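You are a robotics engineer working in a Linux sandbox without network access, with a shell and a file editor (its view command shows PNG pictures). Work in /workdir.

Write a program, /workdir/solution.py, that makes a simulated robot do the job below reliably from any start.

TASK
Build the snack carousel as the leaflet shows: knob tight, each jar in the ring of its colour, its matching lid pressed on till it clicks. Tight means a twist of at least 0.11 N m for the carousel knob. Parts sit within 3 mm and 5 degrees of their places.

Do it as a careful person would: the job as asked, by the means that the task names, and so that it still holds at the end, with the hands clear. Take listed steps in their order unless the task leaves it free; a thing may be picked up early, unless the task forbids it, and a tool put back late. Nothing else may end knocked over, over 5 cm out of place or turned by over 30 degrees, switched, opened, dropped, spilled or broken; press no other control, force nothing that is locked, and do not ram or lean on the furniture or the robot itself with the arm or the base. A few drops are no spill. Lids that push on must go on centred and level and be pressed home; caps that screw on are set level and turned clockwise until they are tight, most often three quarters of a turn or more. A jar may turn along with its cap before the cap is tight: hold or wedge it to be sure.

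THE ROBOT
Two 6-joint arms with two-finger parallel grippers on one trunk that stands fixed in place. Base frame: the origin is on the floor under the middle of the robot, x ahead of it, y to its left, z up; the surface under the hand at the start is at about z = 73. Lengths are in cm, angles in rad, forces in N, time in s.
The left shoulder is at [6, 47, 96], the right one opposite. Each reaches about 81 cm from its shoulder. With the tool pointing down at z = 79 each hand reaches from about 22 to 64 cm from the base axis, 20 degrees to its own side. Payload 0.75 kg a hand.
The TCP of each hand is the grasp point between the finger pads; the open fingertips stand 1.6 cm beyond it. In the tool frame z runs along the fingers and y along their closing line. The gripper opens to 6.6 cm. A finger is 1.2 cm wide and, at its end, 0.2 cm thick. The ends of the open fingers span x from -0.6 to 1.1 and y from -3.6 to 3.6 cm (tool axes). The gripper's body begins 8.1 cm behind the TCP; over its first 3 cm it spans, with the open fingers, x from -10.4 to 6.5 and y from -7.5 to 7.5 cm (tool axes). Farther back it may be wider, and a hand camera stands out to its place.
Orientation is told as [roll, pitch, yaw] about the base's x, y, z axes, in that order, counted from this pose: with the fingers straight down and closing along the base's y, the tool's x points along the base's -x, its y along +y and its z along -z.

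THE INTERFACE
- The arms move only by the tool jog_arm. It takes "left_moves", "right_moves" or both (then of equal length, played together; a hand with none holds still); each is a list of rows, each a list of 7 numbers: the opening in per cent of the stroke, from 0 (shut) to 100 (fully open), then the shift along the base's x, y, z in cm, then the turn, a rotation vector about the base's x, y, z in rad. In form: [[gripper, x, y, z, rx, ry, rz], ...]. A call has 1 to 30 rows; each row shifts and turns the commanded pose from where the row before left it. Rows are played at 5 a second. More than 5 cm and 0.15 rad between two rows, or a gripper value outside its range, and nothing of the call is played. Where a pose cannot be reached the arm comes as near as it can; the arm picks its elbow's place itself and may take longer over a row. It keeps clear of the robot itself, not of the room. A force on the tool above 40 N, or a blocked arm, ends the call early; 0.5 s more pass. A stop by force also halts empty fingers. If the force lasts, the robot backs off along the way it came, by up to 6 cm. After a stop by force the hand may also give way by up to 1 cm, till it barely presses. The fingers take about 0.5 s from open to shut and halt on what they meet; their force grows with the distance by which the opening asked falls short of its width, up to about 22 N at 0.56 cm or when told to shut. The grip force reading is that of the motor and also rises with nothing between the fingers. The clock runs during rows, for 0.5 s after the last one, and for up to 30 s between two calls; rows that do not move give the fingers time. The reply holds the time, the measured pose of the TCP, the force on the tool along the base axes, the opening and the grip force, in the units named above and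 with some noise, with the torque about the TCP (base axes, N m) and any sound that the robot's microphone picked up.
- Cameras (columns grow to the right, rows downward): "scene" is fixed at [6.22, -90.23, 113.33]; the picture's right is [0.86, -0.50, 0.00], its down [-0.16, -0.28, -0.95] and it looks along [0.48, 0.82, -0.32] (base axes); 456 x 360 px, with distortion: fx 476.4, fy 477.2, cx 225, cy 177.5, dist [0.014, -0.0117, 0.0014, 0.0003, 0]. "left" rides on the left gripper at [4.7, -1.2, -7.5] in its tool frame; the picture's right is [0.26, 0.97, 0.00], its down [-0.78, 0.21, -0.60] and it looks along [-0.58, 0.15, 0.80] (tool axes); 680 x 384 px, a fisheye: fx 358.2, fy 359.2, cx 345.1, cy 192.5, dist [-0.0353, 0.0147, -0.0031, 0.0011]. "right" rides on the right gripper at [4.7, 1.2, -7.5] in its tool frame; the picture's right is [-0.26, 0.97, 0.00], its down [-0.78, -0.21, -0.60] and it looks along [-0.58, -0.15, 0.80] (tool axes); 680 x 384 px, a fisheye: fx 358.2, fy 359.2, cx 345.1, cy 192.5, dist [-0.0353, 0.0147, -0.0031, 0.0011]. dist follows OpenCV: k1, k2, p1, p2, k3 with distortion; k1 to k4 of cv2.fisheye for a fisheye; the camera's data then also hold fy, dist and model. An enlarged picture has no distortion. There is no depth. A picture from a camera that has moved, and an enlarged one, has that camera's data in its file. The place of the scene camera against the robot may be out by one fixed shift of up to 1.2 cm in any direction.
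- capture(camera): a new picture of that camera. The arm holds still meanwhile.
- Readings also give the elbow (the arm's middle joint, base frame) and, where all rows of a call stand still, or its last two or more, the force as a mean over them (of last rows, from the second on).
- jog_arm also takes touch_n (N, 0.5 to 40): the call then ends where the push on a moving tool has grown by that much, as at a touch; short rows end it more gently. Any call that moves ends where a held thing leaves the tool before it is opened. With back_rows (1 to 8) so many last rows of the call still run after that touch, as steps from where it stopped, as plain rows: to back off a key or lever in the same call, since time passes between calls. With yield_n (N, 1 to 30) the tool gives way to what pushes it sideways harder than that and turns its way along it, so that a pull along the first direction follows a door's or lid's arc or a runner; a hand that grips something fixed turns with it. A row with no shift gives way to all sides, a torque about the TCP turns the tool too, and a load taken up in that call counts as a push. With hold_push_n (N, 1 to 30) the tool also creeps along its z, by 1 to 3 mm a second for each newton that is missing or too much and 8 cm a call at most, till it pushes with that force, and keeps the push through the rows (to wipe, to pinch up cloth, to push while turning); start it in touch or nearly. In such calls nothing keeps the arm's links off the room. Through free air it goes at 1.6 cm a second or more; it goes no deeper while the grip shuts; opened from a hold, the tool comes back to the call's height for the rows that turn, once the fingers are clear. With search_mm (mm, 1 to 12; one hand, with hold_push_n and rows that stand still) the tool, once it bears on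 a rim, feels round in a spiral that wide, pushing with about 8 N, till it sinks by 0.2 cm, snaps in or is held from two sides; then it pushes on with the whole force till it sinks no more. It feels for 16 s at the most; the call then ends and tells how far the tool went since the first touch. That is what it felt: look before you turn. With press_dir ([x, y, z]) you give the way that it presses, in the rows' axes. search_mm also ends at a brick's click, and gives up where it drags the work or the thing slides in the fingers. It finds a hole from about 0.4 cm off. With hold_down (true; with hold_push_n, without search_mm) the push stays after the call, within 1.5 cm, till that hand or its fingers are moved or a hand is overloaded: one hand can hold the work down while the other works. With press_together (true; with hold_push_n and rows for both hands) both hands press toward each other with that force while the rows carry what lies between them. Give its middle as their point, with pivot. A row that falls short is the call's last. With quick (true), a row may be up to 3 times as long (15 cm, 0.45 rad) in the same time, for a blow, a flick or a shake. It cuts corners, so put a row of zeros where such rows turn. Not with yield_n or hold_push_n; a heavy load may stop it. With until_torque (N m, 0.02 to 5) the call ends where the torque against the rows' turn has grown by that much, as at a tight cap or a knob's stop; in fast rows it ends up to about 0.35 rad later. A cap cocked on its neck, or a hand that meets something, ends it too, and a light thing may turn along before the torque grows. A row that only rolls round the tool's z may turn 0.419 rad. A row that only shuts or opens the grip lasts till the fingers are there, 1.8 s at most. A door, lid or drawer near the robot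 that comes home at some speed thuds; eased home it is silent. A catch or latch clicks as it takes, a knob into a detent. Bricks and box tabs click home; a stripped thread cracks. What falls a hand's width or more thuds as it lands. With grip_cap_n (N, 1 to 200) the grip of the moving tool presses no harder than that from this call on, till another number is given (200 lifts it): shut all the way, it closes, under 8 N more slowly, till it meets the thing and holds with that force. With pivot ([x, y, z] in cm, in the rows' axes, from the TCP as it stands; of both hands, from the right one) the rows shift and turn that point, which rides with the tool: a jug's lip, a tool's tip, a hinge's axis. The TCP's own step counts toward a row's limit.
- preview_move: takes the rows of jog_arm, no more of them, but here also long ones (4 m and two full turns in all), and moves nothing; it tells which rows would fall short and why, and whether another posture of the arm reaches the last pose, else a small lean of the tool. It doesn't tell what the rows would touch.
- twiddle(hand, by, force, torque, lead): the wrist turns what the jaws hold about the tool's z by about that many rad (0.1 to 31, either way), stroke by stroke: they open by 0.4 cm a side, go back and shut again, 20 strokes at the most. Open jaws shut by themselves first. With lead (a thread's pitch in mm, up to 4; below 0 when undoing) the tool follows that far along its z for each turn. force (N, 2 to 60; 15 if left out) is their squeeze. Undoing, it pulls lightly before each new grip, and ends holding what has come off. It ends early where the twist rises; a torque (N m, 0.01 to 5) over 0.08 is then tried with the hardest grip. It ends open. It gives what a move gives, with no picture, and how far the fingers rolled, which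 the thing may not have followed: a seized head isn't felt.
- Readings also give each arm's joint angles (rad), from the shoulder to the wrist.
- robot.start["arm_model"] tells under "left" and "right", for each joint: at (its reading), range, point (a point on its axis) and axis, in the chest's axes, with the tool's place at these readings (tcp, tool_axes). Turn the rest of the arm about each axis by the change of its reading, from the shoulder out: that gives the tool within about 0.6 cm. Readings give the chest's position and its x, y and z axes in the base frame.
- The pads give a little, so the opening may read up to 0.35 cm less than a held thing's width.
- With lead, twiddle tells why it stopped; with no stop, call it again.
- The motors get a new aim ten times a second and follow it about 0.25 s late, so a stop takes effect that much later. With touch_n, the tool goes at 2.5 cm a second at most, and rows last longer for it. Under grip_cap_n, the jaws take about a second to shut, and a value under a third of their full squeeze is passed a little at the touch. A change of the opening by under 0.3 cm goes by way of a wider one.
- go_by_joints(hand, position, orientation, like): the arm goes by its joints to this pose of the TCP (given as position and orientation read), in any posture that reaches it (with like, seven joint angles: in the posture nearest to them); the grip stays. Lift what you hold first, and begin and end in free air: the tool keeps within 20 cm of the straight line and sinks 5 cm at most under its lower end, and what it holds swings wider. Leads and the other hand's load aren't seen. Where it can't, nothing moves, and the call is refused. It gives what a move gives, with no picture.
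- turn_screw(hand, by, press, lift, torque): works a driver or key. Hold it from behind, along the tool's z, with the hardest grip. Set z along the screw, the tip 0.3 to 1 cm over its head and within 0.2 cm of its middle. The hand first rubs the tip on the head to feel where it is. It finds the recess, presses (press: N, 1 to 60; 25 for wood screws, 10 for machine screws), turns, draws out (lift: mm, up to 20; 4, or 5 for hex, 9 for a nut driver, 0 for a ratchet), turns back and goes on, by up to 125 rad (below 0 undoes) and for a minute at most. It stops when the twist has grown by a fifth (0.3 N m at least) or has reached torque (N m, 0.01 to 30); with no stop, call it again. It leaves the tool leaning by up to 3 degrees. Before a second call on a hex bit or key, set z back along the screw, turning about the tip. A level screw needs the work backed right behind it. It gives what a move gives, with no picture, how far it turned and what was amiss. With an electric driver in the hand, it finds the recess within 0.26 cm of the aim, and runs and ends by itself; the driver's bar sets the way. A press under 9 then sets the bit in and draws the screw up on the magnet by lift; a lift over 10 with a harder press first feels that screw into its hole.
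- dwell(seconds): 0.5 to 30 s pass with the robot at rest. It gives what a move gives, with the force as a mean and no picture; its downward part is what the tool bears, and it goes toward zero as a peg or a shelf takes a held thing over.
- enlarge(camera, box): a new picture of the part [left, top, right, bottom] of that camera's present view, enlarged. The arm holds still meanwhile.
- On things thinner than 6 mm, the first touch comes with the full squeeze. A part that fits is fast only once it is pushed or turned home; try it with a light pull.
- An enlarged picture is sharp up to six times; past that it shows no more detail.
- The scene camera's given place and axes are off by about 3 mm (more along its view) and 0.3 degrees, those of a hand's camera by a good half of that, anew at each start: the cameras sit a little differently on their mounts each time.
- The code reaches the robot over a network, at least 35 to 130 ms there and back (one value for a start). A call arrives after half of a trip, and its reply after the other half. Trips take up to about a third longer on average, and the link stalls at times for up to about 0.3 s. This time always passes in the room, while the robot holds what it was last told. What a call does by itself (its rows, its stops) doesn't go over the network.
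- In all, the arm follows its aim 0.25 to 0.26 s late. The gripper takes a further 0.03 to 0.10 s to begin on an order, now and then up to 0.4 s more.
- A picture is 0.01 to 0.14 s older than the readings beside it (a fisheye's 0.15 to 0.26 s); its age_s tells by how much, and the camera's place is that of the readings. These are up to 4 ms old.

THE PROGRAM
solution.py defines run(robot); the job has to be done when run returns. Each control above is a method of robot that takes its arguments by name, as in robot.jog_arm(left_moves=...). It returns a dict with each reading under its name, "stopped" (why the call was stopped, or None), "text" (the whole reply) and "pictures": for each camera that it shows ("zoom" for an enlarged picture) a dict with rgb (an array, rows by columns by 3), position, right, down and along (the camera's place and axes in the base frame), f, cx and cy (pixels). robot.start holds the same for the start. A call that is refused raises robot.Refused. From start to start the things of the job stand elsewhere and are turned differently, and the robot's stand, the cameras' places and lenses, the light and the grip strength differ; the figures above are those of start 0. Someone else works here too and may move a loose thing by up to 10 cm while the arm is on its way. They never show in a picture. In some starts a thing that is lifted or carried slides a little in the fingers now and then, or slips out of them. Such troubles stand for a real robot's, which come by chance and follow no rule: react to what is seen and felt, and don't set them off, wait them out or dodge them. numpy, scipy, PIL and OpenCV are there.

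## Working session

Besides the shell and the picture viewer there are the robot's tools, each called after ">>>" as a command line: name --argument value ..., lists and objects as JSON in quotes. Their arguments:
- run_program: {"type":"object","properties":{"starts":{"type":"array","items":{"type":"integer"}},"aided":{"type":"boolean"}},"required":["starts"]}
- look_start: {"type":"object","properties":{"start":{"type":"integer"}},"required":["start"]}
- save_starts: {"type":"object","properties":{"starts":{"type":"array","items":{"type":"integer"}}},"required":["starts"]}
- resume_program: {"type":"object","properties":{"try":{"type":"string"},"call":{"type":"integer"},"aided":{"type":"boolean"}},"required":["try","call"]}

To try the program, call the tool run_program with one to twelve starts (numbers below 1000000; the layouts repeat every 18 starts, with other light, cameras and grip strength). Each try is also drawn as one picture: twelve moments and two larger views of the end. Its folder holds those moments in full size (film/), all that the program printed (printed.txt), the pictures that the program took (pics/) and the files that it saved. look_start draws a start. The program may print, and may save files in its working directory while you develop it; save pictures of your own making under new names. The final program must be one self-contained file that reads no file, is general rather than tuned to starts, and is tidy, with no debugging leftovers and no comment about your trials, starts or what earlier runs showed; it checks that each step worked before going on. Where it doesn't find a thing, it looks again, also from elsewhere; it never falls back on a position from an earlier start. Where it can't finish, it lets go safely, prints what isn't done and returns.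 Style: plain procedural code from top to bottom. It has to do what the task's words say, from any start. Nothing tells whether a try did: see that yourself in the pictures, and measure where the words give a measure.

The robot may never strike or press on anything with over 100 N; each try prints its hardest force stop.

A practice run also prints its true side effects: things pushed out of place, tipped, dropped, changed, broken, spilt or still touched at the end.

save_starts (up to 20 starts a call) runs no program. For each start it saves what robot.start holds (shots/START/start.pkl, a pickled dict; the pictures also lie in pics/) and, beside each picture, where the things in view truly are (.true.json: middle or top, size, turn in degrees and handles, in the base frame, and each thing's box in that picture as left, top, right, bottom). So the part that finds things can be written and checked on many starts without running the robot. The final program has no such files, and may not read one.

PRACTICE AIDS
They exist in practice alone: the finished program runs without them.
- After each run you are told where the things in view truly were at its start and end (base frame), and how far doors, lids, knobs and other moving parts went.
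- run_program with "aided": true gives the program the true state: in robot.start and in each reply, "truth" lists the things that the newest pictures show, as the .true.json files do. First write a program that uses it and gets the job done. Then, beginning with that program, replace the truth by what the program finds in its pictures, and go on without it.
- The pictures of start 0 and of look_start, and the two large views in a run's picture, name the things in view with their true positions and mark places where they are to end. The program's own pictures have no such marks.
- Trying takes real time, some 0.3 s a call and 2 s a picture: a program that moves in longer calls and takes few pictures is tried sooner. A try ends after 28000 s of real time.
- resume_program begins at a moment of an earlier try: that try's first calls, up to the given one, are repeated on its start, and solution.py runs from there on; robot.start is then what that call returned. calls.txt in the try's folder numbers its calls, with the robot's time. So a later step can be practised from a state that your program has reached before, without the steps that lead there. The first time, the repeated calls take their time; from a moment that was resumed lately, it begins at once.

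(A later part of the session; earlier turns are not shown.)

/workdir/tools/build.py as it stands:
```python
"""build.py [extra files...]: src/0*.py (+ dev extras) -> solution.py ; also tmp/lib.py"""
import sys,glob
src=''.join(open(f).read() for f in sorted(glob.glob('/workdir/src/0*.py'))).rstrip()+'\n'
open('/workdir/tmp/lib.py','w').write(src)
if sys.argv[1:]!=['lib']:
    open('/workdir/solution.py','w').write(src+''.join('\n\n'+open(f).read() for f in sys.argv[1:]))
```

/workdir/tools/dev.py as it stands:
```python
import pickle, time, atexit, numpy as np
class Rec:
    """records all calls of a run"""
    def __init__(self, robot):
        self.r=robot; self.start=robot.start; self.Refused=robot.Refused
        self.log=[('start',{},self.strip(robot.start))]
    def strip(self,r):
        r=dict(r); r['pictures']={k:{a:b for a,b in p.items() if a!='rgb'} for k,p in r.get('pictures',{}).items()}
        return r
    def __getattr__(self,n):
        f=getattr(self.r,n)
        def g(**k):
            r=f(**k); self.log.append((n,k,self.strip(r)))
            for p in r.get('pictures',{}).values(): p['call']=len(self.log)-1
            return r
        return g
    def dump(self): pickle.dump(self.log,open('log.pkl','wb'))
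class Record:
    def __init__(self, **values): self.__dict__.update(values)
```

```bash
cd /workdir; python3 tools/build.py; cp solution.py tmp/solution_v4.py; python3 tools/unused.py; awk 'length>120' solution.py | wc -l; wc -l solution.py; cd tools; export OMP_NUM_THREADS=1; (timeout 550 python3 dry.py 0 1 2 3 4 5 6 7 8 > ../tmp/dryA.txt 2>&1 &) ; timeout 550 python3 dry.py 9 10 11 12 13 14 15 16 17 > ../tmp/dryB.txt 2>&1; sleep 5; cut -c1-200 ../tmp/dryA.txt ../tmp/dryB.txt | tail -50
```

```text
undefined fit_all setback
undefined withdraw setback
undefined build setback
0
1777 solution.py
The carousel is built.
== 0 cpu 45 t 655 calls 316 pics 108 undone [] be l -100/25>-50 | tu l -70/25>-50 | co l 10/25>-50 | kn l -120/25>0 | reja r 30/5>50 | sw-104 | grja r 0/5>50 | yeja r 10/35>20 | sw-144 | blja r 30/5>5
The carousel is built.
== 1 cpu 38 t 631 calls 307 pics 106 undone [] be l -110/25>-50 | tu l -70/25>-50 | co l -10/25>-50 | kn l -130/25>0 | reja r 30/5>50 | yeja r 40/10>100 | sw134 | puja r 50/5>50 | sw72 | grja r 30/10>
The carousel is built.
== 2 cpu 40 t 654 calls 309 pics 105 undone [] be l -150/25>-70 | tu l -80/25>-30 | co l -60/5>-50 | kn l -140/10>50 | reja r 50/5>50 | puja r -30/15>10 | sw-128 | grja r 40/10>50 | yeja r 40/10>20 | 
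The carousel is built.
== 3 cpu 35 t 798 calls 394 pics 127 undone [] be l 20/30>-50 | tu l 10/30>-50 | co l -150/35>-50 | kn l 50/30>-10 | blja r -50/10>40 | sw58 | grja r 50/10>40 | sw81 | sw27 | reja r 20/15>50 | sw54 | 
The carousel is built.
== 4 cpu 22 t 753 calls 370 pics 120 undone [] be l 40/25>-40 | tu l -60/25>-40 | co l -100/25>-40 | kn l -100/20>0 | reja r 30/20>50 | sw75 | puja r 20/20>50 | sw81 | sw27 | grja r 30/25>50 | blja r 
The carousel is built.
== 5 cpu 30 t 661 calls 316 pics 108 undone [] be l 160/25>-50 | tu l -70/25>-50 | co l -100/25>-50 | kn l -110/25>0 | yeja r 60/5>40 | grja r 40/10>80 | sw-137 | blja r 30/5>50 | sw-72 | reja r 20/5>
The carousel is built.
== 6 cpu 17 t 695 calls 340 pics 115 undone [] be l -50/25>-40 | tu l 40/25>-40 | co l -30/25>-40 | kn l 80/25>10 | yeja r 40/25>50 | grja r 60/30>60 | sw41 | sw76 | reja r 30/20>50 | sw72 | puja r -3
The carousel is built.
== 7 cpu 35 t 667 calls 314 pics 107 undone [] be l -130/25>-50 | tu l -70/25>-50 | co l -50/25>-50 | kn l -120/25>0 | grja r 30/10>30 | blja r 10/25>50 | sw-122 | reja r 0/5>50 | puja r 10/10>10 | sw
The carousel is built.
== 9 cpu 30 t 685 calls 332 pics 111 undone [] be l -110/25>-50 | tu l 20/25>-50 | co l -110/20>-50 | kn l -70/20>10 | yeja r 40/20>50 | reja r 20/20>30 | sw101 | sw34 | puja r 20/15>50 | blja r 60/15
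The carousel is built.
== 10 cpu 39 t 645 calls 314 pics 107 undone [] be l -130/25>-50 | tu l 20/25>-50 | co l -90/25>-50 | kn l 50/25>0 | blja r 30/5>50 | grja r 20/25>0 | sw-111 | puja r 20/5>50 | reja r 20/5>90 | sw-108
The carousel is built.
== 11 cpu 44 t 636 calls 305 pics 105 undone [] be l -100/25>-50 | tu l 20/25>-50 | co l -110/25>-50 | kn l -130/25>0 | blja r 40/5>50 | grja r 30/20>0 | sw-119 | reja r 40/5>50 | puja r -10/10>10 | s
The carousel is built.
== 12 cpu 33 t 781 calls 377 pics 123 undone [] be l 80/25>-40 | tu l -60/25>-40 | co l -100/25>-40 | kn l -100/20>0 | yeja r 60/30>50 | puja r -20/35>40 | sw74 | sw74 | blja r 30/20>50 | sw72 | grja 
The carousel is built.
== 13 cpu 38 t 644 calls 314 pics 107 undone [] be l -130/25>-50 | tu l -70/25>-50 | co l -120/25>-50 | kn l -80/20>-10 | reja r 30/5>50 | yeja r 10/20>100 | sw112 | puja r 40/5>50 | blja r -40/5>10 |
The carousel is built.
== 14 cpu 17 t 737 calls 359 pics 117 undone [] be l -170/25>-40 | tu l -60/25>-40 | co l 60/25>-40 | kn l 80/20>0 | reja r 40/20>50 | sw76 | puja r 10/20>50 | sw72 | blja r 30/20>50 | sw81 | sw27 | g
The carousel is built.
== 15 cpu 30 t 659 calls 315 pics 108 undone [] be l 100/25>-50 | tu l -70/25>-50 | co l -140/25>-50 | kn l -120/20>-10 | reja r 20/5>50 | yeja r 70/25>100 | sw112 | puja r 10/5>50 | blja r 0/5>10 | s
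The carousel is built.
== 16 cpu 32 t 652 calls 314 pics 107 undone [] be l -100/25>-50 | tu l -70/25>-50 | co l -100/25>-50 | kn l 20/20>-10 | reja r 40/5>50 | sw112 | blja r 10/5>50 | puja r 10/15>80 | sw144 | grja r 30/1
The carousel is built.
== 17 cpu 20 t 740 calls 362 pics 119 undone [] be l -130/25>-40 | tu l -60/25>-40 | co l 60/25>-40 | kn l 20/20>0 | reja r 10/20>50 | sw-68 | yeja r 60/20>50 | sw-72 | grja r 30/20>50 | sw-72 | sw-72
```

```bash
cd /workdir && cat src/05_motion.py src/06_planning.py
```

```text
# ------------------------------------------------------------------ motion

def leaning(place, azimuth, lean):
    """The tool at this place, its fingers swung from straight down toward the azimuth."""
    swing = turn(np.multiply.outer(-np.asarray(lean), LEFT)) @ TOOL_DOWN
    return make_pose(place) @ spun(azimuth) @ make_pose(axes=swing)


def readings_for(job, arm, pose):
    """The joint readings at which the tool truly has this pose; nan where the arm can't well do it."""
    own = job.state[arm.slot]
    joints = joints_for(arm, make_pose(-own[SHIFT]) @ pose) - own[OFFSETS]
    low = np.maximum(arm.limits[:, 0] + 0.06, [-2, -1, 0.45, -2.0, 0.12, -9])
    high = np.minimum(arm.limits[:, 1] - 0.01, [2, 9, 2.75, 2.0, 9, 9])
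    return np.where(((joints > low) & (joints < high)).all(-1, keepdims=True), joints, np.nan)


def strain(joints):
    """How awkward a posture is: bowed far forward, stretched out, straight in the wrist or twisted."""
    excess = np.maximum((joints[..., [1, 2, 4]] - [1.12, 0.95, 0.55]) / [0.03, -0.3, -0.2], 0)
    return np.nan_to_num((excess ** 2).sum(-1) + 0.2 * joints[..., 3] ** 2 + 0.1 * joints[..., 5] ** 2, nan=np.inf)


def hand_balls(arm, opening):
    """Balls (x, y, z, radius) in the tool's frame that fill the hand."""
    finger = [(.3, .25, 1.15, .45), (.2, .5, .2, .7), (-.5, .9, -1.2, .75), (.7, .9, -1.2, .75),
              (-1, 1.25, -2.8, .95), (.9, 1.25, -2.8, .95), (-1.3, 1.7, -4.6, 1.2), (1.1, 1.7, -4.6, 1.2),
              (-1, 2.2, -6.6, 1.6), (1, 2.2, -6.6, 1.6)]
    balls = [(x, side * (y + opening / 2), z, radius) for x, y, z, radius in finger for side in (-1, 1)]
    balls += [(x, y, -9.25, 1.6) for x in (-.8, .8) for y in np.linspace(-6.3, 6.3, 6)]
    balls += [(5.2, 1.2 * arm.sign, -8.6, 1.8), (3, 1.2 * arm.sign, -9.5, 1.6), (-1.2, 0, -12.2, 3.2),
              (-6, 0, -12.7, 2.6), (-9, 0, -12.7, 2.6), (0, 0, -16, 3.6)]
    return np.array(balls)


def load_balls(job, arm):
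    """The hand's balls, with balls of no size on the rims of what it holds."""
    balls = hand_balls(arm, arm.grip * STROKE / 100 if arm.grip else arm.opening)
    if not arm.held:
        return balls
    points = [(radius * np.cos(a), radius * np.sin(a), height)
              for _, _, radius, _, low, high in arm.held.drums[:2] for height in (low, high)
              for a in np.arange(0, 2 * np.pi, min(0.8, 2 / radius))]
    points = carry(inv(where(job, arm)) @ where(job, arm.held), np.array(points + [(0, 0, 0)]))
    return np.vstack([balls, np.c_[points, np.zeros(len(points))]])


def box_distance(beyond):
    return norm(np.maximum(beyond, 0), axis=-1) + np.minimum(beyond.max(-1), 0)


def distance_to(job, thing, points):
    local = carry(inv(where(job, thing)), points)
    if thing.kind == "board":
        return box_distance(np.abs(local + BOARD * UP) - BOARD)
    x, y, radius, _, low, high = thing.drums.T
    out = np.hypot(local[..., :1] - x, local[..., 1:2] - y) - radius
    return box_distance(np.stack([out, np.maximum(low - local[..., 2:], local[..., 2:] - high)], -1)).min(-1)


def distance_to_leaflet(job, points):
    """The leaflet leans back behind the board. It is given more room toward its top."""
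    x, y, z = np.moveaxis(carry(inv(where(job, job.things["board"]) @ job.leaflet), points), -1, 0)
    return box_distance(np.stack([0.42 * z - 0.9 * (x + 0.5), np.abs(y) - LEAFLET[1] - 1, z - LEAFLET[2] - 3], -1))


def clearance(job, arm, joints, balls, ignore=(), floor_slack=0.0):
    """The least gap between the arm, at each of these joint readings, and all that is around it."""
    own = job.state[arm.slot]
    gaps = np.full(joints.shape[:-1], -np.inf)
    valid = np.isfinite(joints).all(-1)
    if not valid.any():
        return gaps
    elbow, wrist, tool = links(arm, joints[valid] + own[OFFSETS])
    forearm = np.linspace(wrist, elbow, 7, axis=1)[:, :5]
    points = np.concatenate([carry(tool, balls[:, :3]), forearm], 1) + own[SHIFT]
    nearest = np.minimum(points[..., 2] - TABLE_HEIGHT + floor_slack,
                         box_distance(points[..., ::2] - [PLINTH_FRONT + 1, PLINTH_TOP + 1]))
    for thing in job.things.values():
        if thing.known and thing.kind == "board":
            nearest = np.minimum(nearest, distance_to(job, thing, points) + floor_slack)
            nearest = np.minimum(nearest, distance_to_leaflet(job, points))
        elif thing.known and thing.carrier is not arm and thing.name not in ignore:
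            close = norm(points - where(job, thing)[:3, 3], axis=-1) < thing.drums[:, 2:].max() + 10
            nearest[close] = np.minimum(nearest[close], distance_to(job, thing, points[close]))
    gaps[valid] = (nearest - np.r_[balls[:, 3], [3.8] * 5]).min(-1)
    return gaps


def line(first, second, count=8):
    return nudge(first, np.linspace(0, 1, count)[:, None] * step_between(first, second))


def paced(arm, path, speed):
    """Cuts a path of joint readings into rows, gently started and ended; speed 1 is the fastest."""
    tools = links(arm, path)[2]
    steps = step_between(tools[:-1], tools[1:])
    lengths = np.max([norm(steps[:, :3], axis=1) / 3.0, norm(steps[:, 3:], axis=1) / 0.1,
                      np.abs(np.diff(path, axis=0)).max(1) / 0.16], 0)
    along = np.r_[0, np.cumsum(lengths + 1e-9)] / speed
    ramp = np.arange(int(along[-1] + 2.6)) + 0.6
    shares = np.cumsum(np.minimum(np.minimum(ramp, ramp[::-1]) / 2, 1))
    return np.transpose([np.interp(shares / shares[-1] * along[-1], along, joint) for joint in path.T])


def joint_torques(arm, joints):
    """What the arm's weight and the burden on its tool put on each joint, in N m."""
    elbow, wrist, tool = links(arm, np.vstack([joints, joints + 1e-5 * np.eye(6)]))
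    energy = np.c_[elbow[:, 2], wrist[:, 2], tool[:, 2, 3]] @ (WEIGHTS + [0, 0, arm.burden]) / 100
    return (energy[0] - energy[1:]) / 1e-5


def command_for(arm, aim):
    """The pose to ask for: it leads every joint by what load and friction take from it."""
    torques = joint_torques(arm, aim)
    lead = arm.sense * (STICKING + STICKING_UNDER_LOAD * np.abs(torques)) - SOFTNESS * torques
    return links(arm, aim + lead)[2]


def play(job, arm, aims):
    """Plays a row for each aim, and notes what was heard and whether the hand lost what it held."""
    rows, job.mover = [], arm
    for aim in aims:
        arm.sense = np.clip(arm.sense + (aim - arm.aim) / 0.0006, -1, 1)
        command = command_for(arm, aim)
        step = step_between(arm.command, command)
        pieces = int(max(norm(step[:3]) / 4.9, norm(step[3:]) / 0.148)) + 1
        rows += [[float(arm.grip)] + (step / pieces).round(7).tolist()] * pieces
        arm.aim, arm.command = aim, command
    for first in range(0, len(rows), 30):
        reply = job.robot.jog_arm(**{arm.name + "_moves": rows[first:first + 30]})
        take_readings(job, reply)
        job.heard += str(reply.get("heard", ""))
        cut_short = reply["stopped"] or next((key for key in reply if "out of reach" in key), None)
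        if cut_short:
            arm.aim, arm.sense, arm.burden = arm.joints, np.zeros(6), 0.0
            arm.command = command_for(arm, arm.aim)
            break
    if arm.held and arm.opening < min(arm.held.width - 1.1, 2):
        thing, arm.held = arm.held, None
        lose(job, thing)
        raise Setback(f"the {thing.name} slipped out of the fingers")
    if cut_short:
        raise Setback(cut_short)


def follow(job, arm, path, speed=1.0, free=True):
    """Moves along a path of joint readings. In free air, what it ends off by corrects later moves."""
    if not np.isfinite(path).all():
        raise Setback(f"the {arm.name} arm does not reach there")
    start, aims = arm.aim, paced(arm, np.vstack([arm.aim, path]), speed)
    play(job, arm, np.vstack([aims, aims[-1]]))
    if free:
        began, aimed, ended = links(arm, [start, arm.aim, arm.joints])[2]
        error = step_between(aimed, ended)
        scatter = doubt_of(0.1, 0.005) * np.interp(norm((aimed - began)[:3, 3]), [1, 4], [4, 1])
        arm.command = nudge(arm.command, error - 0.72 * np.clip(error, -scatter, scatter))
        arm.aim = arm.joints


def aimed_pose(job, arm):
    own = job.state[arm.slot]
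    return make_pose(own[SHIFT]) @ links(arm, arm.aim + own[OFFSETS])[2]


def glide(job, arm, pose, speed=0.4, free=True):
    """Moves the tool to the pose along a straight line."""
    return follow(job, arm, readings_for(job, arm, line(aimed_pose(job, arm), pose)[1:]), speed, free)


def settle(job, arm, pose, aside, height, tries=4):
    """Edges the tool on until it is at the pose, to within so much to the side and in height."""
    for _ in range(tries):
        error = step_between(where(job, arm), pose)
        if norm(error / doubt_of(aside, aside / 6, height, aside / 3)) < 1:
            break
        glide(job, arm, pose)


def way_up(job, arm, pose):
    """Joint readings along a way straight up from the pose, drawn in where the arm is too short."""
    inward = unit((arm.shoulder - pose[:3, 3]) * [1, 1, 0])
    way = []
    for height in np.arange(0, 26, 2.0):
        shifts = height * UP + np.outer([0, .1, .2, .35, .5, -.2], height * inward)
        joints = readings_for(job, arm, make_pose(shifts) @ pose)
        way += list(joints[np.isfinite(joints).all(1)][:1])
    return np.array(way).reshape(-1, 6)


def travel(job, arm, pose):
    """Takes the tool up, across and down to the pose, over all that stands or may have been put in the way."""
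    start, balls = aimed_pose(job, arm), load_balls(job, arm)
    if not np.isfinite(readings_for(job, arm, pose)).all():
        raise Setback(f"the {arm.name} arm does not reach there")
    if norm(step_between(start, pose) * [1, 1, 0.3, 8, 8, 8]) < 1.5:
        return glide(job, arm, pose)
    up, down = np.vstack([arm.aim, way_up(job, arm, start)[1:]]), way_up(job, arm, pose)
    clear_up, clear_down = (np.flatnonzero(clearance(job, arm, way, balls, (), -7) > 2.5) for way in (up, down))
    for i, j in sorted(grid(clear_up, clear_down), key=sum):
        across = np.linspace(up[i], down[j], int(np.abs(down[j] - up[i]).max() / 0.04) + 2)
        if clearance(job, arm, across, balls, (), -7).min() > 2.2:
            return follow(job, arm, np.vstack([up[:i], across, down[:j][::-1]]), 0.8 if arm.held else 1.0)
    raise Setback(f"the {arm.name} arm has no free way")


# ---------------------------------------------------------------- planning
# The parts are round, so a hand may take one from any side and set it down from any other.
# Only the lean of the fingers against the part's axis stays as it is.

def unspun(pose):
    """The pose without its turn about its own axis."""
    if tilt_of(pose) > 2.6:
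        return unspun(pose @ OVERTURNED) @ OVERTURNED
    return make_pose(pose[:3, 3], turn(unit(np.cross(UP, pose[:3, 2])) * tilt_of(pose)))


def azimuth_of(tool):
    return wrap(heading(tool[..., :3, 1]) - np.pi / 2)


def grip_at(thing, pose, azimuth, lean):
    """The tool's pose when it pinches the thing, which has this pose."""
    height, depth = thing.pinch
    return unspun(pose) @ leaning(height * UP, azimuth, lean) @ make_pose([-PAD_MIDDLE, 0, depth - FINGERTIP])


def backed_off(tool, share=1.0):
    return tool @ raised(-share * STAND_OFF * np.clip(-tool[..., 2, 2], 0.6, 1))


def crowding(gaps):
    return np.where(gaps > 0.1, 2 * np.clip(1.3 - gaps, 0, 2) ** 2, np.inf)


def likeness(azimuths, others):
    return sum(np.exp(-2 * wrap(azimuths - other) ** 2) for other in others)


def grip_costs(job, arm, thing, pose, rise, slack):
    """How ill each lean (rows) and azimuth (columns) serves to hold the thing here, to lift it and to leave it."""
    tools = grip_at(thing, pose, *np.meshgrid(AZIMUTHS, LEANS))
    poses = [tools, backed_off(tools, 0.5), backed_off(tools), raised(rise / 2) @ tools, raised(rise) @ tools]
    joints = readings_for(job, arm, np.array(poses))
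    joints[:, ~np.isfinite(joints).all((0, 3))] = np.nan
    opening = min(thing.width + slack, STROKE)
    balls, ignore = hand_balls(arm, opening), [thing.name]
    gaps = np.minimum(clearance(job, arm, joints, balls[4:], ignore),
                      clearance(job, arm, joints, balls[:4], ignore, 2) + 0.3).min(0)
    tips = grid([-0.1, 0.75], [-opening / 2 - 0.4, opening / 2 + 0.4], [FINGERTIP], [0])
    gaps[clearance(job, arm, joints[0], tips, job.things) < 0] = 0
    return strain(joints).max(0) + crowding(gaps)


def seat_of(job, thing):
    """What is to carry the thing, and the pose that it is to have in the room."""
    if thing.kind == "jar":
        carrier, spot = job.things["turntable"], RING_PLACES[COLOURS.index(thing.colour)]
    else:
        carrier, spot = job.things[thing.colour + " jar" if thing.colour else "base"], (0, 0)
    return carrier, where(job, carrier) @ make_pose([*spot, SEATS[thing.kind][0]])


def seat_costs(job, arm, thing):
    return grip_costs(job, arm, thing, seat_of(job, thing)[1], SEATS[thing.kind][1] + HOVER, 0.8)


def note_turn(thing, angle):
    """Notes that the thing has turned about the upright."""
    thing.anchor = thing.anchor @ spun(angle)


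def off_front(job, arm, thing):
    """The angle round the spindle from the side that faces the arm to the thing's seat."""
    middle = where(job, job.things["base"])[:3, 3]
    return wrap(heading(seat_of(job, thing)[1][:3, 3] - middle) - heading(arm.shoulder - middle))


def plan_for(job, arm, thing, waiting=()):
    """The cheapest way to bring the thing to its seat: how to take it, and how to turn the turntable first."""
    turntable, options = job.things["turntable"], []
    angles = wrap(np.arange(-2, 3) * 0.63 - off_front(job, arm, thing)) if thing.colour else []
    for angle in [0, *(wrap(np.arange(1, 10) * 0.63) if thing.carrier is turntable else angles)]:
        note_turn(turntable, angle)
        if angle == 0 or thing.carrier:
            taking = grip_costs(job, arm, thing, where(job, thing), 3, 1.4) + 1.2 * LEANS[:, None] ** 2
            taking += 0.7 * likeness(AZIMUTHS, thing.sides_tried)
            options.append((taking + 3.5 + 2 * (angle != 0), angle, True))
        setting = seat_costs(job, arm, thing)
        bother = 0.7 * (angle != 0) + 0.1 * abs(angle) + sum(0.12 * (abs(off_front(job, arm, other)) > 1)
                                                             for other in waiting)
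        note_turn(turntable, -angle)
        if thing.kind == "knob":
            bother += 0.25 * np.maximum(7 - (setting < 2).sum(1, keepdims=True), 0)
        setting = setting.min(1, keepdims=True) + 9 * (np.abs(LEANS[:, None]) > 0.72)
        options.append((taking + setting + bother, angle, False))
    costs, angle, in_two_goes = min(options, key=lambda option: option[0].min())
    lean, azimuth = np.unravel_index(costs.argmin(), costs.shape)
    return Record(arm=arm, cost=costs.min(), way=(AZIMUTHS[azimuth], LEANS[lean]), angle=angle,
                  in_two_goes=in_two_goes, pinch=thing.pinch)


def arms_for(job, thing):
    """Both arms, first the one on the thing's side of the job."""
    return list(job.arms.values())[::-1 if thing.colour else 1]


def best_plan(job, thing, waiting=()):
    """The plan for the nearer arm; where that does badly, with a shallower grip or for the other arm."""
    usual, (near, far) = GRIPS[thing.kind][:2], arms_for(job, thing)
    ways = [(near, usual), (far, usual)] + [(near, pinch) for pinch in FAR_JAR_GRIPS if thing.kind == "jar"]
    plans = []
    for number, (arm, pinch) in enumerate(ways):
        if all(plan.cost > 3.5 + number for plan in plans):
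            thing.pinch = pinch
            plans.append(plan_for(job, arm, thing, waiting))
            plans[-1].cost += number
    plan = min(plans, key=lambda plan: plan.cost)
    thing.pinch = plan.pinch
    return plan


def free_spot(job, arm, thing):
    """A pose on the board, upright if the grip allows, with room all round, and an azimuth to set the thing there."""
    places = carry(where(job, job.things["board"]), grid(np.arange(-12, 13, 2.0), np.arange(-32, 33, 2.0), [0]))
    room = np.min([distance_to(job, other, places + UP) for other in job.things.values()
                   if other.known and other.kind != "board" and other is not thing], 0) - size_of(thing)[0]
    reach = norm((places - arm.shoulder)[:, :2], axis=1)
    order = np.argsort(0.15 * np.abs(reach - 52) - np.minimum(room, 6))
    places = places[order[room[order] > 1.5]]
    lying = [pose for place in places[:180:15] for pose, _ in fallen_stances(job, thing, place)[:6]]
    for pose in [*make_pose(places[:60:3]), *lying]:
        costs = grip_costs(job, arm, thing, pose, 3, 1.0)
        if costs[lean_number(job, arm)].min() < 4 and costs[np.abs(LEANS) < 1].min() < 4:
            return pose, AZIMUTHS[costs[lean_number(job, arm)].argmin()]
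    raise Setback(f"there is no room to set down the {thing.name}")


def lean_number(job, arm):
    """Which of the leans the hand has against the thing that it holds."""
    tool = inv(where(job, arm.held)) @ where(job, arm)
    return np.abs(np.arctan2(-tool[2, 0], -tool[2, 2]) - LEANS).argmin()


def viewpoint(job, arm, thing, place, distance, used):
    """A pose of the tool from which its camera sees the thing at this place well, from a side not used before."""
    azimuths, leans = grid(AZIMUTHS, np.arange(-5, 36, 10) * DEGREE).T
    eye = arm.camera[:3, 3]
    tools = leaning(place, azimuths, leans) @ make_pose(-eye - distance * unit(2.5 * UP - eye))
    joints = readings_for(job, arm, tools)
    costs = strain(joints) + 0.3 * norm(joints - arm.aim, axis=1) + np.abs(leans - 0.25)
    costs[clearance(job, arm, joints, load_balls(job, arm)) < 2.6] = np.inf
    sight = np.linspace(place, carry(tools, eye[None])[:, 0], 14, axis=1)[:, 2:]
    for other in job.things.values():
        if other.known and other is not thing and size_of(other)[0] < 5:
            costs += distance_to(job, other, sight).min(1) < 1
    costs += 3 * likeness(azimuths, [azimuth_of(pose) for pose in used])
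    if not np.isfinite(costs.min()):
        raise Setback(f"the {arm.name} hand has no view of the {thing.name}")
    return tools[costs.argmin()]


def plan_sweep(job, arm, angle):
    """Poses in which the shut fingers, set between two rings, draw the turntable round by up to this angle."""
    turntable = where(job, job.things["turntable"])
    front = heading(arm.shoulder - turntable[:3, 3])
    gaps = wrap(heading(turntable[:3, 0]) + np.arange(36, 360, 72) * DEGREE - front)
    gap, share, lean = grid(gaps, [1, 0.75, 0.5, 0.35, 0.2], np.array([15, 25, 35]) * DEGREE).T
    along = gap + np.linspace(0, angle, 12)[:, None] * share
    tools = (make_pose(turntable[:3, 3]) @ spun(front + along) @ leaning([9.3, 0, 0.5], np.pi - 0.2 * along, lean)
             @ make_pose([-0.76, 0, -FINGERTIP]))
    joints = readings_for(job, arm, np.concatenate([raised(2) @ tools[:1], tools]))
    balls = hand_balls(arm, 0)
    riding = [thing.name for thing in job.things.values() if thing.carrier]
    room = np.minimum(clearance(job, arm, joints[:2], balls, ["turntable"]).min(0),
                      clearance(job, arm, joints, balls, riding).min(0))
    costs = strain(joints).max(0) + crowding(room) + 3 * (1 - share)
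    if not np.isfinite(costs.min()):
        raise Setback("the fingers do not reach the turntable")
    return tools[:, costs.argmin()], angle * share[costs.argmin()]
```

```bash
cd /workdir && tail -2 tmp/dryA.txt | cut -c1-100; cmp solution.py tmp/solution_v4.py
```

```text
The carousel is built.
== 8 cpu 30 t 763 calls 371 pics 121 undone [] be l -100/25>-50 | tu l -70/25>-50 | co l -90/20>-50 
```

>>> run_program --starts '[47113,2000,2001,2002,2003,2004,2005,2006,2007]'

```text
start 47113: the program ran to its end; ended at 1244 s after 615 calls; force stops 0; side effects: none; picture: runs/041_start47113/film.png
truly, at the start (base frame, cm): carousel base middle [47.0, 0.0, 81.0], turned -90.0 degrees; bearing ring middle [26.6, 16.8, 74.3], turned 15.0 degrees; carousel turntable middle [46.7, 34.5, 75.8], turned 97.0 degrees; carousel column middle [28.9, -4.1, 76.9], turned 136.0 degrees; red snack jar middle [61.7, -45.7, 76.5], turned 149.0 degrees; yellow snack jar middle [46.8, -40.8, 76.9], turned 174.0 degrees; green snack jar middle [56.0, -16.5, 77.4], turned -92.0 degrees; blue snack jar middle [68.7, -31.4, 76.5], turned 179.0 degrees; purple snack jar middle [56.0, -33.8, 77.4], turned -64.0 degrees; carousel knob middle [27.5, 37.3, 75.5], turned -93.0 degrees; red jar lid middle [44.8, -25.4, 75.2], turned 127.0 degrees; yellow jar lid middle [30.6, 3.0, 75.2], turned -96.0 degrees; green jar lid middle [30.2, -38.7, 75.1], turned 63.0 degrees; blue jar lid middle [28.5, -29.3, 75.2], turned -161.0 degrees; purple jar lid middle [26.1, -17.0, 75.2], turned -90.0 degrees; carousel board middle [43.5, 0.0, 73.4], turned -90.0 degrees
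truly, at the end (base frame, cm): carousel base middle [47.1, -0.1, 81.0], turned -91.0 degrees; carousel turntable middle [47.1, -0.1, 78.6], turned 105.0 degrees; carousel column middle [47.1, -0.1, 83.6], turned -122.0 degrees; red snack jar middle [53.9, 1.6, 80.6], turned -24.0 degrees; yellow snack jar middle [47.6, 6.9, 80.5], turned 69.0 degrees; green snack jar middle [40.7, 2.5, 80.7], turned -103.0 degrees; blue snack jar middle [42.7, -5.4, 80.9], turned -94.0 degrees; purple snack jar middle [50.9, -6.0, 80.8], turned 50.0 degrees; carousel knob middle [47.1, -0.1, 88.4], turned 27.0 degrees; red jar lid middle [54.0, 1.7, 84.4], turned -13.0 degrees; yellow jar lid middle [47.7, 7.0, 84.4], turned 99.0 degrees; green jar lid middle [40.7, 2.6, 84.6], turned 70.0 degrees; blue jar lid middle [42.8, -5.3, 84.7], turned 137.0 degrees; purple jar lid middle [51.0, -5.8, 84.7], turned 157.0 degrees
Setback: the blue jar is not where it should be.
The carousel is built.

start 2000: the program ran to its end; ended at 1137 s after 560 calls; force stops 0; side effects: none; picture: runs/041_start2000/film.png
truly, at the start (base frame, cm): carousel base middle [42.0, 5.0, 81.0], turned -90.0 degrees; bearing ring middle [22.8, 27.3, 74.3], turned -67.0 degrees; carousel turntable middle [43.0, 29.5, 75.8], turned -65.0 degrees; carousel column middle [26.1, 14.4, 76.9], turned 32.0 degrees; red snack jar middle [51.9, -19.4, 77.4], turned 164.0 degrees; yellow snack jar middle [42.0, -13.6, 77.4], turned -112.0 degrees; green snack jar middle [51.0, -11.5, 77.4], turned -92.0 degrees; blue snack jar middle [53.4, -29.2, 77.4], turned -7.0 degrees; purple snack jar middle [35.4, -31.9, 77.4], turned 98.0 degrees; carousel knob middle [25.6, 34.1, 75.5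], turned 73.0 degrees; red jar lid middle [33.9, -11.9, 75.2], turned 94.0 degrees; yellow jar lid middle [37.5, -22.2, 75.2], turned -19.0 degrees; green jar lid middle [25.8, -31.8, 75.2], turned 53.0 degrees; blue jar lid middle [22.6, -22.4, 75.2], turned 68.0 degrees; purple jar lid middle [25.2, 4.6, 75.2], turned -107.0 degrees; carousel board middle [38.5, 5.0, 73.4], turned -90.0 degrees
truly, at the end (base frame, cm): carousel base middle [42.0, 5.0, 81.0], turned -90.0 degrees; carousel turntable middle [42.0, 5.0, 78.6], turned -104.0 degrees; carousel column middle [42.0, 5.1, 83.6], turned 40.0 degrees; red snack jar middle [35.2, 6.9, 80.7], turned 87.0 degrees; yellow snack jar middle [38.2, -0.9, 80.9], turned -70.0 degrees; green snack jar middle [46.5, -0.2, 80.8], turned -30.0 degrees; blue snack jar middle [48.4, 7.7, 80.6], turned 178.0 degrees; purple snack jar middle [41.5, 12.1, 80.5], turned 44.0 degrees; carousel knob middle [42.0, 5.0, 88.4], turned -88.0 degrees; red jar lid middle [35.3, 7.0, 84.6], turned -15.0 degrees; yellow jar lid middle [38.3, -0.8, 84.7], turned 3.0 degrees; green jar lid middle [46.5, -0.1, 84.7], turned -18.0 degrees; blue jar lid middle [48.5, 7.8, 84.4], turned 147.0 degrees; purple jar lid middle [41.5, 12.2, 84.4], turned -5.0 degrees
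Setback: the purple lid caught on its way down.
The carousel is built.

start 2001: the program ran to its end; ended at 1447 s after 716 calls; force stops 0; side effects: none; picture: runs/041_start2001/film.png
truly, at the start (base frame, cm): carousel base middle [52.0, 0.0, 81.0], turned -90.0 degrees; bearing ring middle [32.6, 12.7, 74.3], turned 49.0 degrees; carousel turntable middle [53.8, 24.4, 75.8], turned 174.0 degrees; carousel column middle [29.0, 21.4, 76.0], turned 113.0 degrees; red snack jar middle [53.0, -32.1, 77.4], turned 156.0 degrees; yellow snack jar middle [76.2, -33.3, 76.5], turned 154.0 degrees; green snack jar middle [31.7, -11.7, 77.4], turned 141.0 degrees; blue snack jar middle [39.7, -44.3, 76.5], turned 167.0 degrees; purple snack jar middle [62.3, -43.0, 75.7], turned 177.0 degrees; carousel knob middle [34.9, 24.4, 75.5], turned -164.0 degrees; red jar lid middle [35.3, -2.4, 75.2], turned 23.0 degrees; yellow jar lid middle [41.8, -24.9, 75.2], turned -90.0 degrees; green jar lid middle [61.4, -28.6, 75.2], turned 78.0 degrees; blue jar lid middle [31.7, -26.7, 75.2], turned -51.0 degrees; purple jar lid middle [50.3, -21.6, 75.2], turned 127.0 degrees; carousel board middle [48.5, 0.0, 73.4], turned -90.0 degrees
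truly, at the end (base frame, cm): carousel base middle [52.2, 0.0, 81.0], turned -91.0 degrees; carousel turntable middle [52.2, 0.0, 78.6], turned 131.0 degrees; carousel column middle [52.2, 0.0, 83.6], turned 8.0 degrees; red snack jar middle [57.5, 4.5, 80.6], turned -39.0 degrees; yellow snack jar middle [49.4, 6.5, 80.5], turned 59.0 degrees; green snack jar middle [45.1, -0.5, 80.7], turned 25.0 degrees; blue snack jar middle [50.6, -6.8, 80.9], turned -78.0 degrees; purple snack jar middle [58.2, -3.6, 80.8], turned 126.0 degrees; carousel knob middle [52.2, 0.0, 88.4], turned 125.0 degrees; red jar lid middle [57.5, 4.6, 84.4], turned -134.0 degrees; yellow jar lid middle [49.4, 6.6, 84.3], turned 173.0 degrees; green jar lid middle [45.1, -0.4, 84.5], turned 107.0 degrees; blue jar lid middle [50.6, -6.7, 84.8], turned 22.0 degrees; purple jar lid middle [58.2, -3.5, 84.7], turned -71.0 degrees
Setback: the carousel is not where it was.
The carousel is built.

start 2002: the program ran to its end; ended at 1270 s after 651 calls; force stops 0; side effects: none; picture: runs/041_start2002/film.png
truly, at the start (base frame, cm): carousel base middle [52.0, 5.0, 81.0], turned -90.0 degrees; bearing ring middle [33.9, 25.2, 74.3], turned -47.0 degrees; carousel turntable middle [53.0, 29.5, 75.8], turned -65.0 degrees; carousel column middle [31.9, 9.4, 76.9], turned -76.0 degrees; red snack jar middle [59.6, -21.0, 77.4], turned -93.0 degrees; yellow snack jar middle [36.4, -19.2, 77.4], turned -177.0 degrees; green snack jar middle [60.1, -12.5, 77.4], turned -101.0 degrees; blue snack jar middle [51.3, -39.6, 76.5], turned -65.0 degrees; purple snack jar middle [55.8, -29.8, 77.4], turned -9.0 degrees; carousel knob middle [32.9, 37.1, 75.5], turned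 -69.0 degrees; red jar lid middle [33.9, 2.8, 75.2], turned -74.0 degrees; yellow jar lid middle [64.9, -29.5, 75.2], turned -127.0 degrees; green jar lid middle [36.3, -34.1, 75.0], turned -29.0 degrees; blue jar lid middle [46.0, -11.6, 75.2], turned 151.0 degrees; purple jar lid middle [35.7, -6.4, 75.2], turned 96.0 degrees; carousel board middle [48.5, 5.0, 73.4], turned -90.0 degrees
truly, at the end (base frame, cm): carousel base middle [52.0, 4.8, 81.0], turned -92.0 degrees; carousel turntable middle [52.0, 4.8, 78.6], turned 176.0 degrees; carousel column middle [52.0, 4.9, 83.6], turned -148.0 degrees; red snack jar middle [52.5, 11.8, 80.5], turned 149.0 degrees; yellow snack jar middle [45.5, 7.5, 80.6], turned 76.0 degrees; green snack jar middle [47.5, -0.4, 80.8], turned -118.0 degrees; blue snack jar middle [55.6, -1.0, 80.9], turned 11.0 degrees; purple snack jar middle [58.8, 6.5, 80.7], turned 107.0 degrees; carousel knob middle [52.0, 4.8, 88.4], turned -141.0 degrees; red jar lid middle [52.5, 11.9, 84.4], turned 130.0 degrees; yellow jar lid middle [45.5, 7.6, 84.4], turned 89.0 degrees; green jar lid middle [47.4, -0.3, 84.7], turned 99.0 degrees; blue jar lid middle [55.6, -0.9, 84.8], turned -122.0 degrees; purple jar lid middle [58.8, 6.7, 84.6], turned 151.0 degrees
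The carousel is built.

start 2003: the program ran to its end; ended at 1232 s after 613 calls; force stops 0; side effects: none; picture: runs/041_start2003/film.png
truly, at the start (base frame, cm): carousel base middle [47.0, 0.0, 81.0], turned -90.0 degrees; bearing ring middle [26.3, 34.7, 74.3], turned -1.0 degrees; carousel turntable middle [47.0, 28.6, 75.8], turned -176.0 degrees; carousel column middle [32.2, 40.3, 76.0], turned -91.0 degrees; red snack jar middle [56.0, -25.2, 77.4], turned -120.0 degrees; yellow snack jar middle [29.3, -8.1, 77.4], turned 43.0 degrees; green snack jar middle [56.0, -16.5, 77.4], turned -92.0 degrees; blue snack jar middle [41.1, -25.1, 77.4], turned -161.0 degrees; purple snack jar middle [73.2, -25.6, 76.5], turned -154.0 degrees; carousel knob middle [25.3, 5.1, 74.6], turned 52.0 degrees; red jar lid middle [29.8, -32.7, 75.2], turned 14.0 degrees; yellow jar lid middle [25.8, -19.7, 75.1], turned 106.0 degrees; green jar lid middle [55.4, -40.3, 74.8], turned 87.0 degrees; blue jar lid middle [46.7, -35.7, 75.2], turned -117.0 degrees; purple jar lid middle [44.7, -16.5, 75.2], turned 18.0 degrees; carousel board middle [43.5, 0.0, 73.4], turned -90.0 degrees
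truly, at the end (base frame, cm): carousel base middle [47.2, -0.1, 81.0], turned -91.0 degrees; carousel turntable middle [47.2, -0.1, 78.6], turned -151.0 degrees; carousel column middle [47.2, -0.1, 83.6], turned 9.0 degrees; red snack jar middle [43.8, 6.2, 80.5], turned 117.0 degrees; yellow snack jar middle [40.4, -1.4, 80.7], turned 35.0 degrees; green snack jar middle [46.4, -6.9, 80.9], turned -52.0 degrees; blue snack jar middle [53.6, -3.0, 80.8], turned -36.0 degrees; purple snack jar middle [52.0, 5.1, 80.6], turned 63.0 degrees; carousel knob middle [47.2, -0.1, 88.4], turned 154.0 degrees; red jar lid middle [43.7, 6.3, 84.3], turned -38.0 degrees; yellow jar lid middle [40.4, -1.3, 84.5], turned -14.0 degrees; green jar lid middle [46.4, -6.8, 84.7], turned -30.0 degrees; blue jar lid middle [53.5, -2.9, 84.7], turned 65.0 degrees; purple jar lid middle [52.0, 5.2, 84.4], turned -115.0 degrees
Setback: the turntable is not where it should be.
The carousel is built.

start 2004: the program ran to its end; ended at 1372 s after 670 calls; force stops 0; side effects: none; picture: runs/041_start2004/film.png
truly, at the start (base frame, cm): carousel base middle [52.0, 5.0, 81.0], turned -90.0 degrees; bearing ring middle [57.4, 22.7, 74.3], turned -68.0 degrees; carousel turntable middle [50.6, 41.1, 75.8], turned -78.0 degrees; carousel column middle [36.3, 3.4, 76.9], turned -180.0 degrees; red snack jar middle [61.0, -20.2, 77.4], turned -120.0 degrees; yellow snack jar middle [52.3, -11.5, 77.4], turned -106.0 degrees; green snack jar middle [61.0, -11.5, 77.4], turned -92.0 degrees; blue snack jar middle [35.3, -15.5, 77.4], turned -92.0 degrees; purple snack jar middle [54.1, -35.0, 77.0], turned -167.0 degrees; carousel knob middle [29.5, 37.2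, 74.6], turned 102.0 degrees; red jar lid middle [31.6, -4.2, 75.2], turned -66.0 degrees; yellow jar lid middle [46.9, -19.8, 75.2], turned -21.0 degrees; green jar lid middle [44.1, -34.0, 75.0], turned -12.0 degrees; blue jar lid middle [71.3, -27.7, 74.3], turned -134.0 degrees; purple jar lid middle [34.6, -25.6, 75.2], turned -39.0 degrees; carousel board middle [48.5, 5.0, 73.4], turned -90.0 degrees
truly, at the end (base frame, cm): carousel base middle [52.1, 4.9, 81.0], turned -91.0 degrees; carousel turntable middle [52.2, 4.9, 78.6], turned 30.0 degrees; carousel column middle [52.2, 5.0, 83.6], turned -94.0 degrees; red snack jar middle [55.8, -1.0, 80.9], turned 0.0 degrees; yellow snack jar middle [59.0, 6.6, 80.7], turned 10.0 degrees; green snack jar middle [52.8, 11.9, 80.5], turned -173.0 degrees; blue snack jar middle [45.8, 7.8, 80.6], turned 130.0 degrees; purple snack jar middle [47.5, -0.2, 80.8], turned -89.0 degrees; carousel knob middle [52.1, 4.9, 88.4], turned -148.0 degrees; red jar lid middle [55.7, -0.9, 84.7], turned 4.0 degrees; yellow jar lid middle [58.9, 6.7, 84.6], turned 122.0 degrees; green jar lid middle [52.8, 12.0, 84.4], turned -8.0 degrees; blue jar lid middle [45.8, 7.9, 84.4], turned 144.0 degrees; purple jar lid middle [47.4, -0.1, 84.7], turned -86.0 degrees
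Setback: the carousel is not where it was.
Setback: the purple jar caught on its way down.
The carousel is built.

start 2005: the program ran to its end; ended at 1269 s after 635 calls; force stops 0; side effects: none; picture: runs/041_start2005/film.png
truly, at the start (base frame, cm): carousel base middle [47.0, 0.0, 81.0], turned -90.0 degrees; bearing ring middle [26.6, 16.8, 74.3], turned 15.0 degrees; carousel turntable middle [46.7, 34.5, 75.8], turned 97.0 degrees; carousel column middle [28.9, -4.1, 76.9], turned 136.0 degrees; red snack jar middle [61.6, -45.7, 76.5], turned 149.0 degrees; yellow snack jar middle [46.8, -40.8, 76.9], turned 174.0 degrees; green snack jar middle [56.0, -16.5, 77.4], turned -92.0 degrees; blue snack jar middle [68.7, -31.4, 76.5], turned 179.0 degrees; purple snack jar middle [56.0, -33.8, 77.4], turned -64.0 degrees; carousel knob middle [27.5, 37.3, 75.5], turned -93.0 degrees; red jar lid middle [44.8, -25.4, 75.2], turned 127.0 degrees; yellow jar lid middle [30.6, 3.0, 75.2], turned -96.0 degrees; green jar lid middle [30.2, -38.7, 75.1], turned 63.0 degrees; blue jar lid middle [28.5, -29.3, 75.2], turned -161.0 degrees; purple jar lid middle [26.1, -17.0, 75.2], turned -90.0 degrees; carousel board middle [43.5, 0.0, 73.4], turned -90.0 degrees
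truly, at the end (base frame, cm): carousel base middle [47.0, 0.0, 81.0], turned -91.0 degrees; carousel turntable middle [47.0, 0.0, 78.6], turned 103.0 degrees; carousel column middle [47.0, 0.0, 83.6], turned -132.0 degrees; red snack jar middle [53.9, 1.6, 80.6], turned -24.0 degrees; yellow snack jar middle [47.8, 7.1, 80.5], turned 95.0 degrees; green snack jar middle [40.6, 2.8, 80.7], turned -103.0 degrees; blue snack jar middle [42.5, -5.1, 80.9], turned -174.0 degrees; purple snack jar middle [50.6, -5.9, 80.8], turned 51.0 degrees; carousel knob middle [47.0, 0.0, 88.4], turned 27.0 degrees; red jar lid middle [53.9, 1.8, 84.5], turned 63.0 degrees; yellow jar lid middle [47.8, 7.2, 84.4], turned 106.0 degrees; green jar lid middle [40.6, 2.9, 84.5], turned 67.0 degrees; blue jar lid middle [42.5, -5.0, 84.7], turned 137.0 degrees; purple jar lid middle [50.7, -5.8, 84.7], turned 158.0 degrees
Setback: the red lid is not where it should be.
The carousel is built.

start 2006: the program ran to its end; ended at 1398 s after 675 calls; force stops 0; side effects: none; picture: runs/041_start2006/film.png
truly, at the start (base frame, cm): carousel base middle [47.6, 2.8, 81.0], turned 93.0 degrees; bearing ring middle [28.1, -0.8, 74.3], turned -134.0 degrees; carousel turntable middle [45.6, 30.2, 75.8], turned -86.0 degrees; carousel column middle [28.8, 41.6, 76.0], turned -68.0 degrees; red snack jar middle [75.8, -33.1, 76.5], turned -160.0 degrees; yellow snack jar middle [41.2, -17.7, 77.4], turned -130.0 degrees; green snack jar middle [56.0, -16.5, 77.4], turned -92.0 degrees; blue snack jar middle [34.1, -46.6, 76.5], turned 36.0 degrees; purple snack jar middle [53.3, -43.7, 76.5], turned 20.0 degrees; carousel knob middle [29.6, 29.0, 75.5],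 turned 115.0 degrees; red jar lid middle [31.0, -31.8, 75.2], turned -15.0 degrees; yellow jar lid middle [30.4, -23.1, 75.2], turned 163.0 degrees; green jar lid middle [41.7, -26.6, 75.2], turned -86.0 degrees; blue jar lid middle [66.6, -27.8, 74.3], turned -22.0 degrees; purple jar lid middle [25.2, -10.8, 75.0], turned -87.0 degrees; carousel board middle [43.5, 0.0, 73.4], turned -90.0 degrees
truly, at the end (base frame, cm): carousel base middle [47.7, 2.8, 81.0], turned 93.0 degrees; carousel turntable middle [47.7, 2.8, 78.6], turned 68.0 degrees; carousel column middle [47.7, 2.8, 83.6], turned 110.0 degrees; red snack jar middle [54.3, 0.2, 80.7], turned 0.0 degrees; yellow snack jar middle [52.2, 8.1, 80.9], turned 28.0 degrees; green snack jar middle [43.9, 8.7, 80.8], turned -133.0 degrees; blue snack jar middle [40.9, 1.0, 80.6], turned 129.0 degrees; purple snack jar middle [47.2, -4.3, 80.5], turned 145.0 degrees; carousel knob middle [47.7, 2.8, 88.4], turned -139.0 degrees; red jar lid middle [54.2, 0.1, 84.5], turned -120.0 degrees; yellow jar lid middle [52.2, 8.0, 84.7], turned 11.0 degrees; green jar lid middle [43.9, 8.6, 84.7], turned -179.0 degrees; blue jar lid middle [40.8, 0.9, 84.4], turned -115.0 degrees; purple jar lid middle [47.2, -4.4, 84.3], turned 173.0 degrees
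The carousel is built.

start 2007: the program ran to its end; ended at 1260 s after 638 calls; force stops 0; side effects: none; picture: runs/041_start2007/film.png
truly, at the start (base frame, cm): carousel base middle [48.9, 3.8, 81.0], turned 98.0 degrees; bearing ring middle [29.5, 13.3, 74.3], turned -114.0 degrees; carousel turntable middle [49.0, 29.3, 75.8], turned 3.0 degrees; carousel column middle [26.7, 27.0, 76.9], turned -39.0 degrees; red snack jar middle [66.9, -29.9, 76.5], turned -17.0 degrees; yellow snack jar middle [46.3, -14.0, 77.4], turned -162.0 degrees; green snack jar middle [55.7, -37.5, 77.4], turned 69.0 degrees; blue snack jar middle [42.5, -26.1, 77.4], turned -163.0 degrees; purple snack jar middle [54.3, -26.1, 77.4], turned -89.0 degrees; carousel knob middle [30.8, -0.9, 75.5], turned -171.0 degrees; red jar lid middle [29.5, -9.1, 75.2], turned -177.0 degrees; yellow jar lid middle [26.7, -20.0, 75.2], turned 88.0 degrees; green jar lid middle [33.5, -42.5, 74.3], turned 10.0 degrees; blue jar lid middle [29.7, -32.6, 75.2], turned -144.0 degrees; purple jar lid middle [43.8, -38.9, 75.1], turned 131.0 degrees; carousel board middle [43.5, 0.0, 73.4], turned -90.0 degrees
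truly, at the end (base frame, cm): carousel base middle [49.1, 3.8, 81.0], turned 97.0 degrees; carousel turntable middle [49.1, 3.8, 78.6], turned 25.0 degrees; carousel column middle [49.1, 3.8, 83.6], turned 36.0 degrees; red snack jar middle [52.1, -2.6, 80.5], turned 86.0 degrees; yellow snack jar middle [56.1, 4.6, 80.7], turned -57.0 degrees; green snack jar middle [50.5, 10.6, 80.9], turned -5.0 degrees; blue snack jar middle [43.0, 7.3, 80.8], turned 100.0 degrees; purple snack jar middle [43.9, -1.0, 80.5], turned -59.0 degrees; carousel knob middle [49.1, 3.8, 88.4], turned -92.0 degrees; red jar lid middle [52.1, -2.8, 84.4], turned -108.0 degrees; yellow jar lid middle [56.1, 4.5, 84.6], turned 139.0 degrees; green jar lid middle [50.4, 10.5, 84.8], turned -143.0 degrees; blue jar lid middle [43.0, 7.1, 84.6], turned 40.0 degrees; purple jar lid middle [43.9, -1.1, 84.4], turned -131.0 degrees
The carousel is built.
```

```bash
cd /workdir; ls runs/041_start2000 runs/041_start2000/film; cat tools/mont.py; python3 - <<'E'
import cv2,glob,numpy as np
ims=[]
for s in [47113]+list(range(2000,2008)):
    f=sorted(glob.glob(f'/workdir/runs/041_start{s}/film/*'))
    f=[x for x in f if 'scene' in x or True]
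    im=cv2.imread(f'/workdir/runs/041_start{s}/film.png')[600:,60:580]
    ims.append(im)
cv2.imwrite('/workdir/tmp/a.png',np.vstack([np.hstack(ims[i:i+3]) for i in (0,3,6)]))
E
```

```text
runs/041_start2000:
calls.txt
film
film.png
pics
printed.txt
solution.py

runs/041_start2000/film:
00_0s.png
01_49s.png
02_92s.png
03_132s.png
04_192s.png
05_276s.png
06_387s.png
07_537s.png
08_735s.png
09_860s.png
10_1019s.png
11_1137s.png
import sys, cv2, numpy as np
def mont(files, out, cols=2, scale=1.0, label=True):
    ims=[]
    for f in files:
        im = cv2.imread(f) if isinstance(f,str) else f
        if scale!=1: im=cv2.resize(im,None,fx=scale,fy=scale,interpolation=cv2.INTER_CUBIC if scale>1 else cv2.INTER_AREA)
        im=im.copy()
        if label and isinstance(f,str):
            cv2.putText(im,'/'.join(f.split('/')[-3:]).replace('/pics','').replace('.png',''),(3,12),0,0.42,(0,255,255),1)
        ims.append(im)
    h=max(i.shape[0] for i in ims); w=max(i.shape[1] for i in ims)
    rows=(len(ims)+cols-1)//cols
    M=np.zeros((rows*h,cols*w,3),np.uint8)
    for k,i in enumerate(ims):
        r,c=divmod(k,cols); M[r*h:r*h+i.shape[0],c*w:c*w+i.shape[1]]=i
    cv2.imwrite(out,M)
if __name__=='__main__':
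    mont(sys.argv[4:],sys.argv[1],int(sys.argv[2]),float(sys.argv[3]))
```

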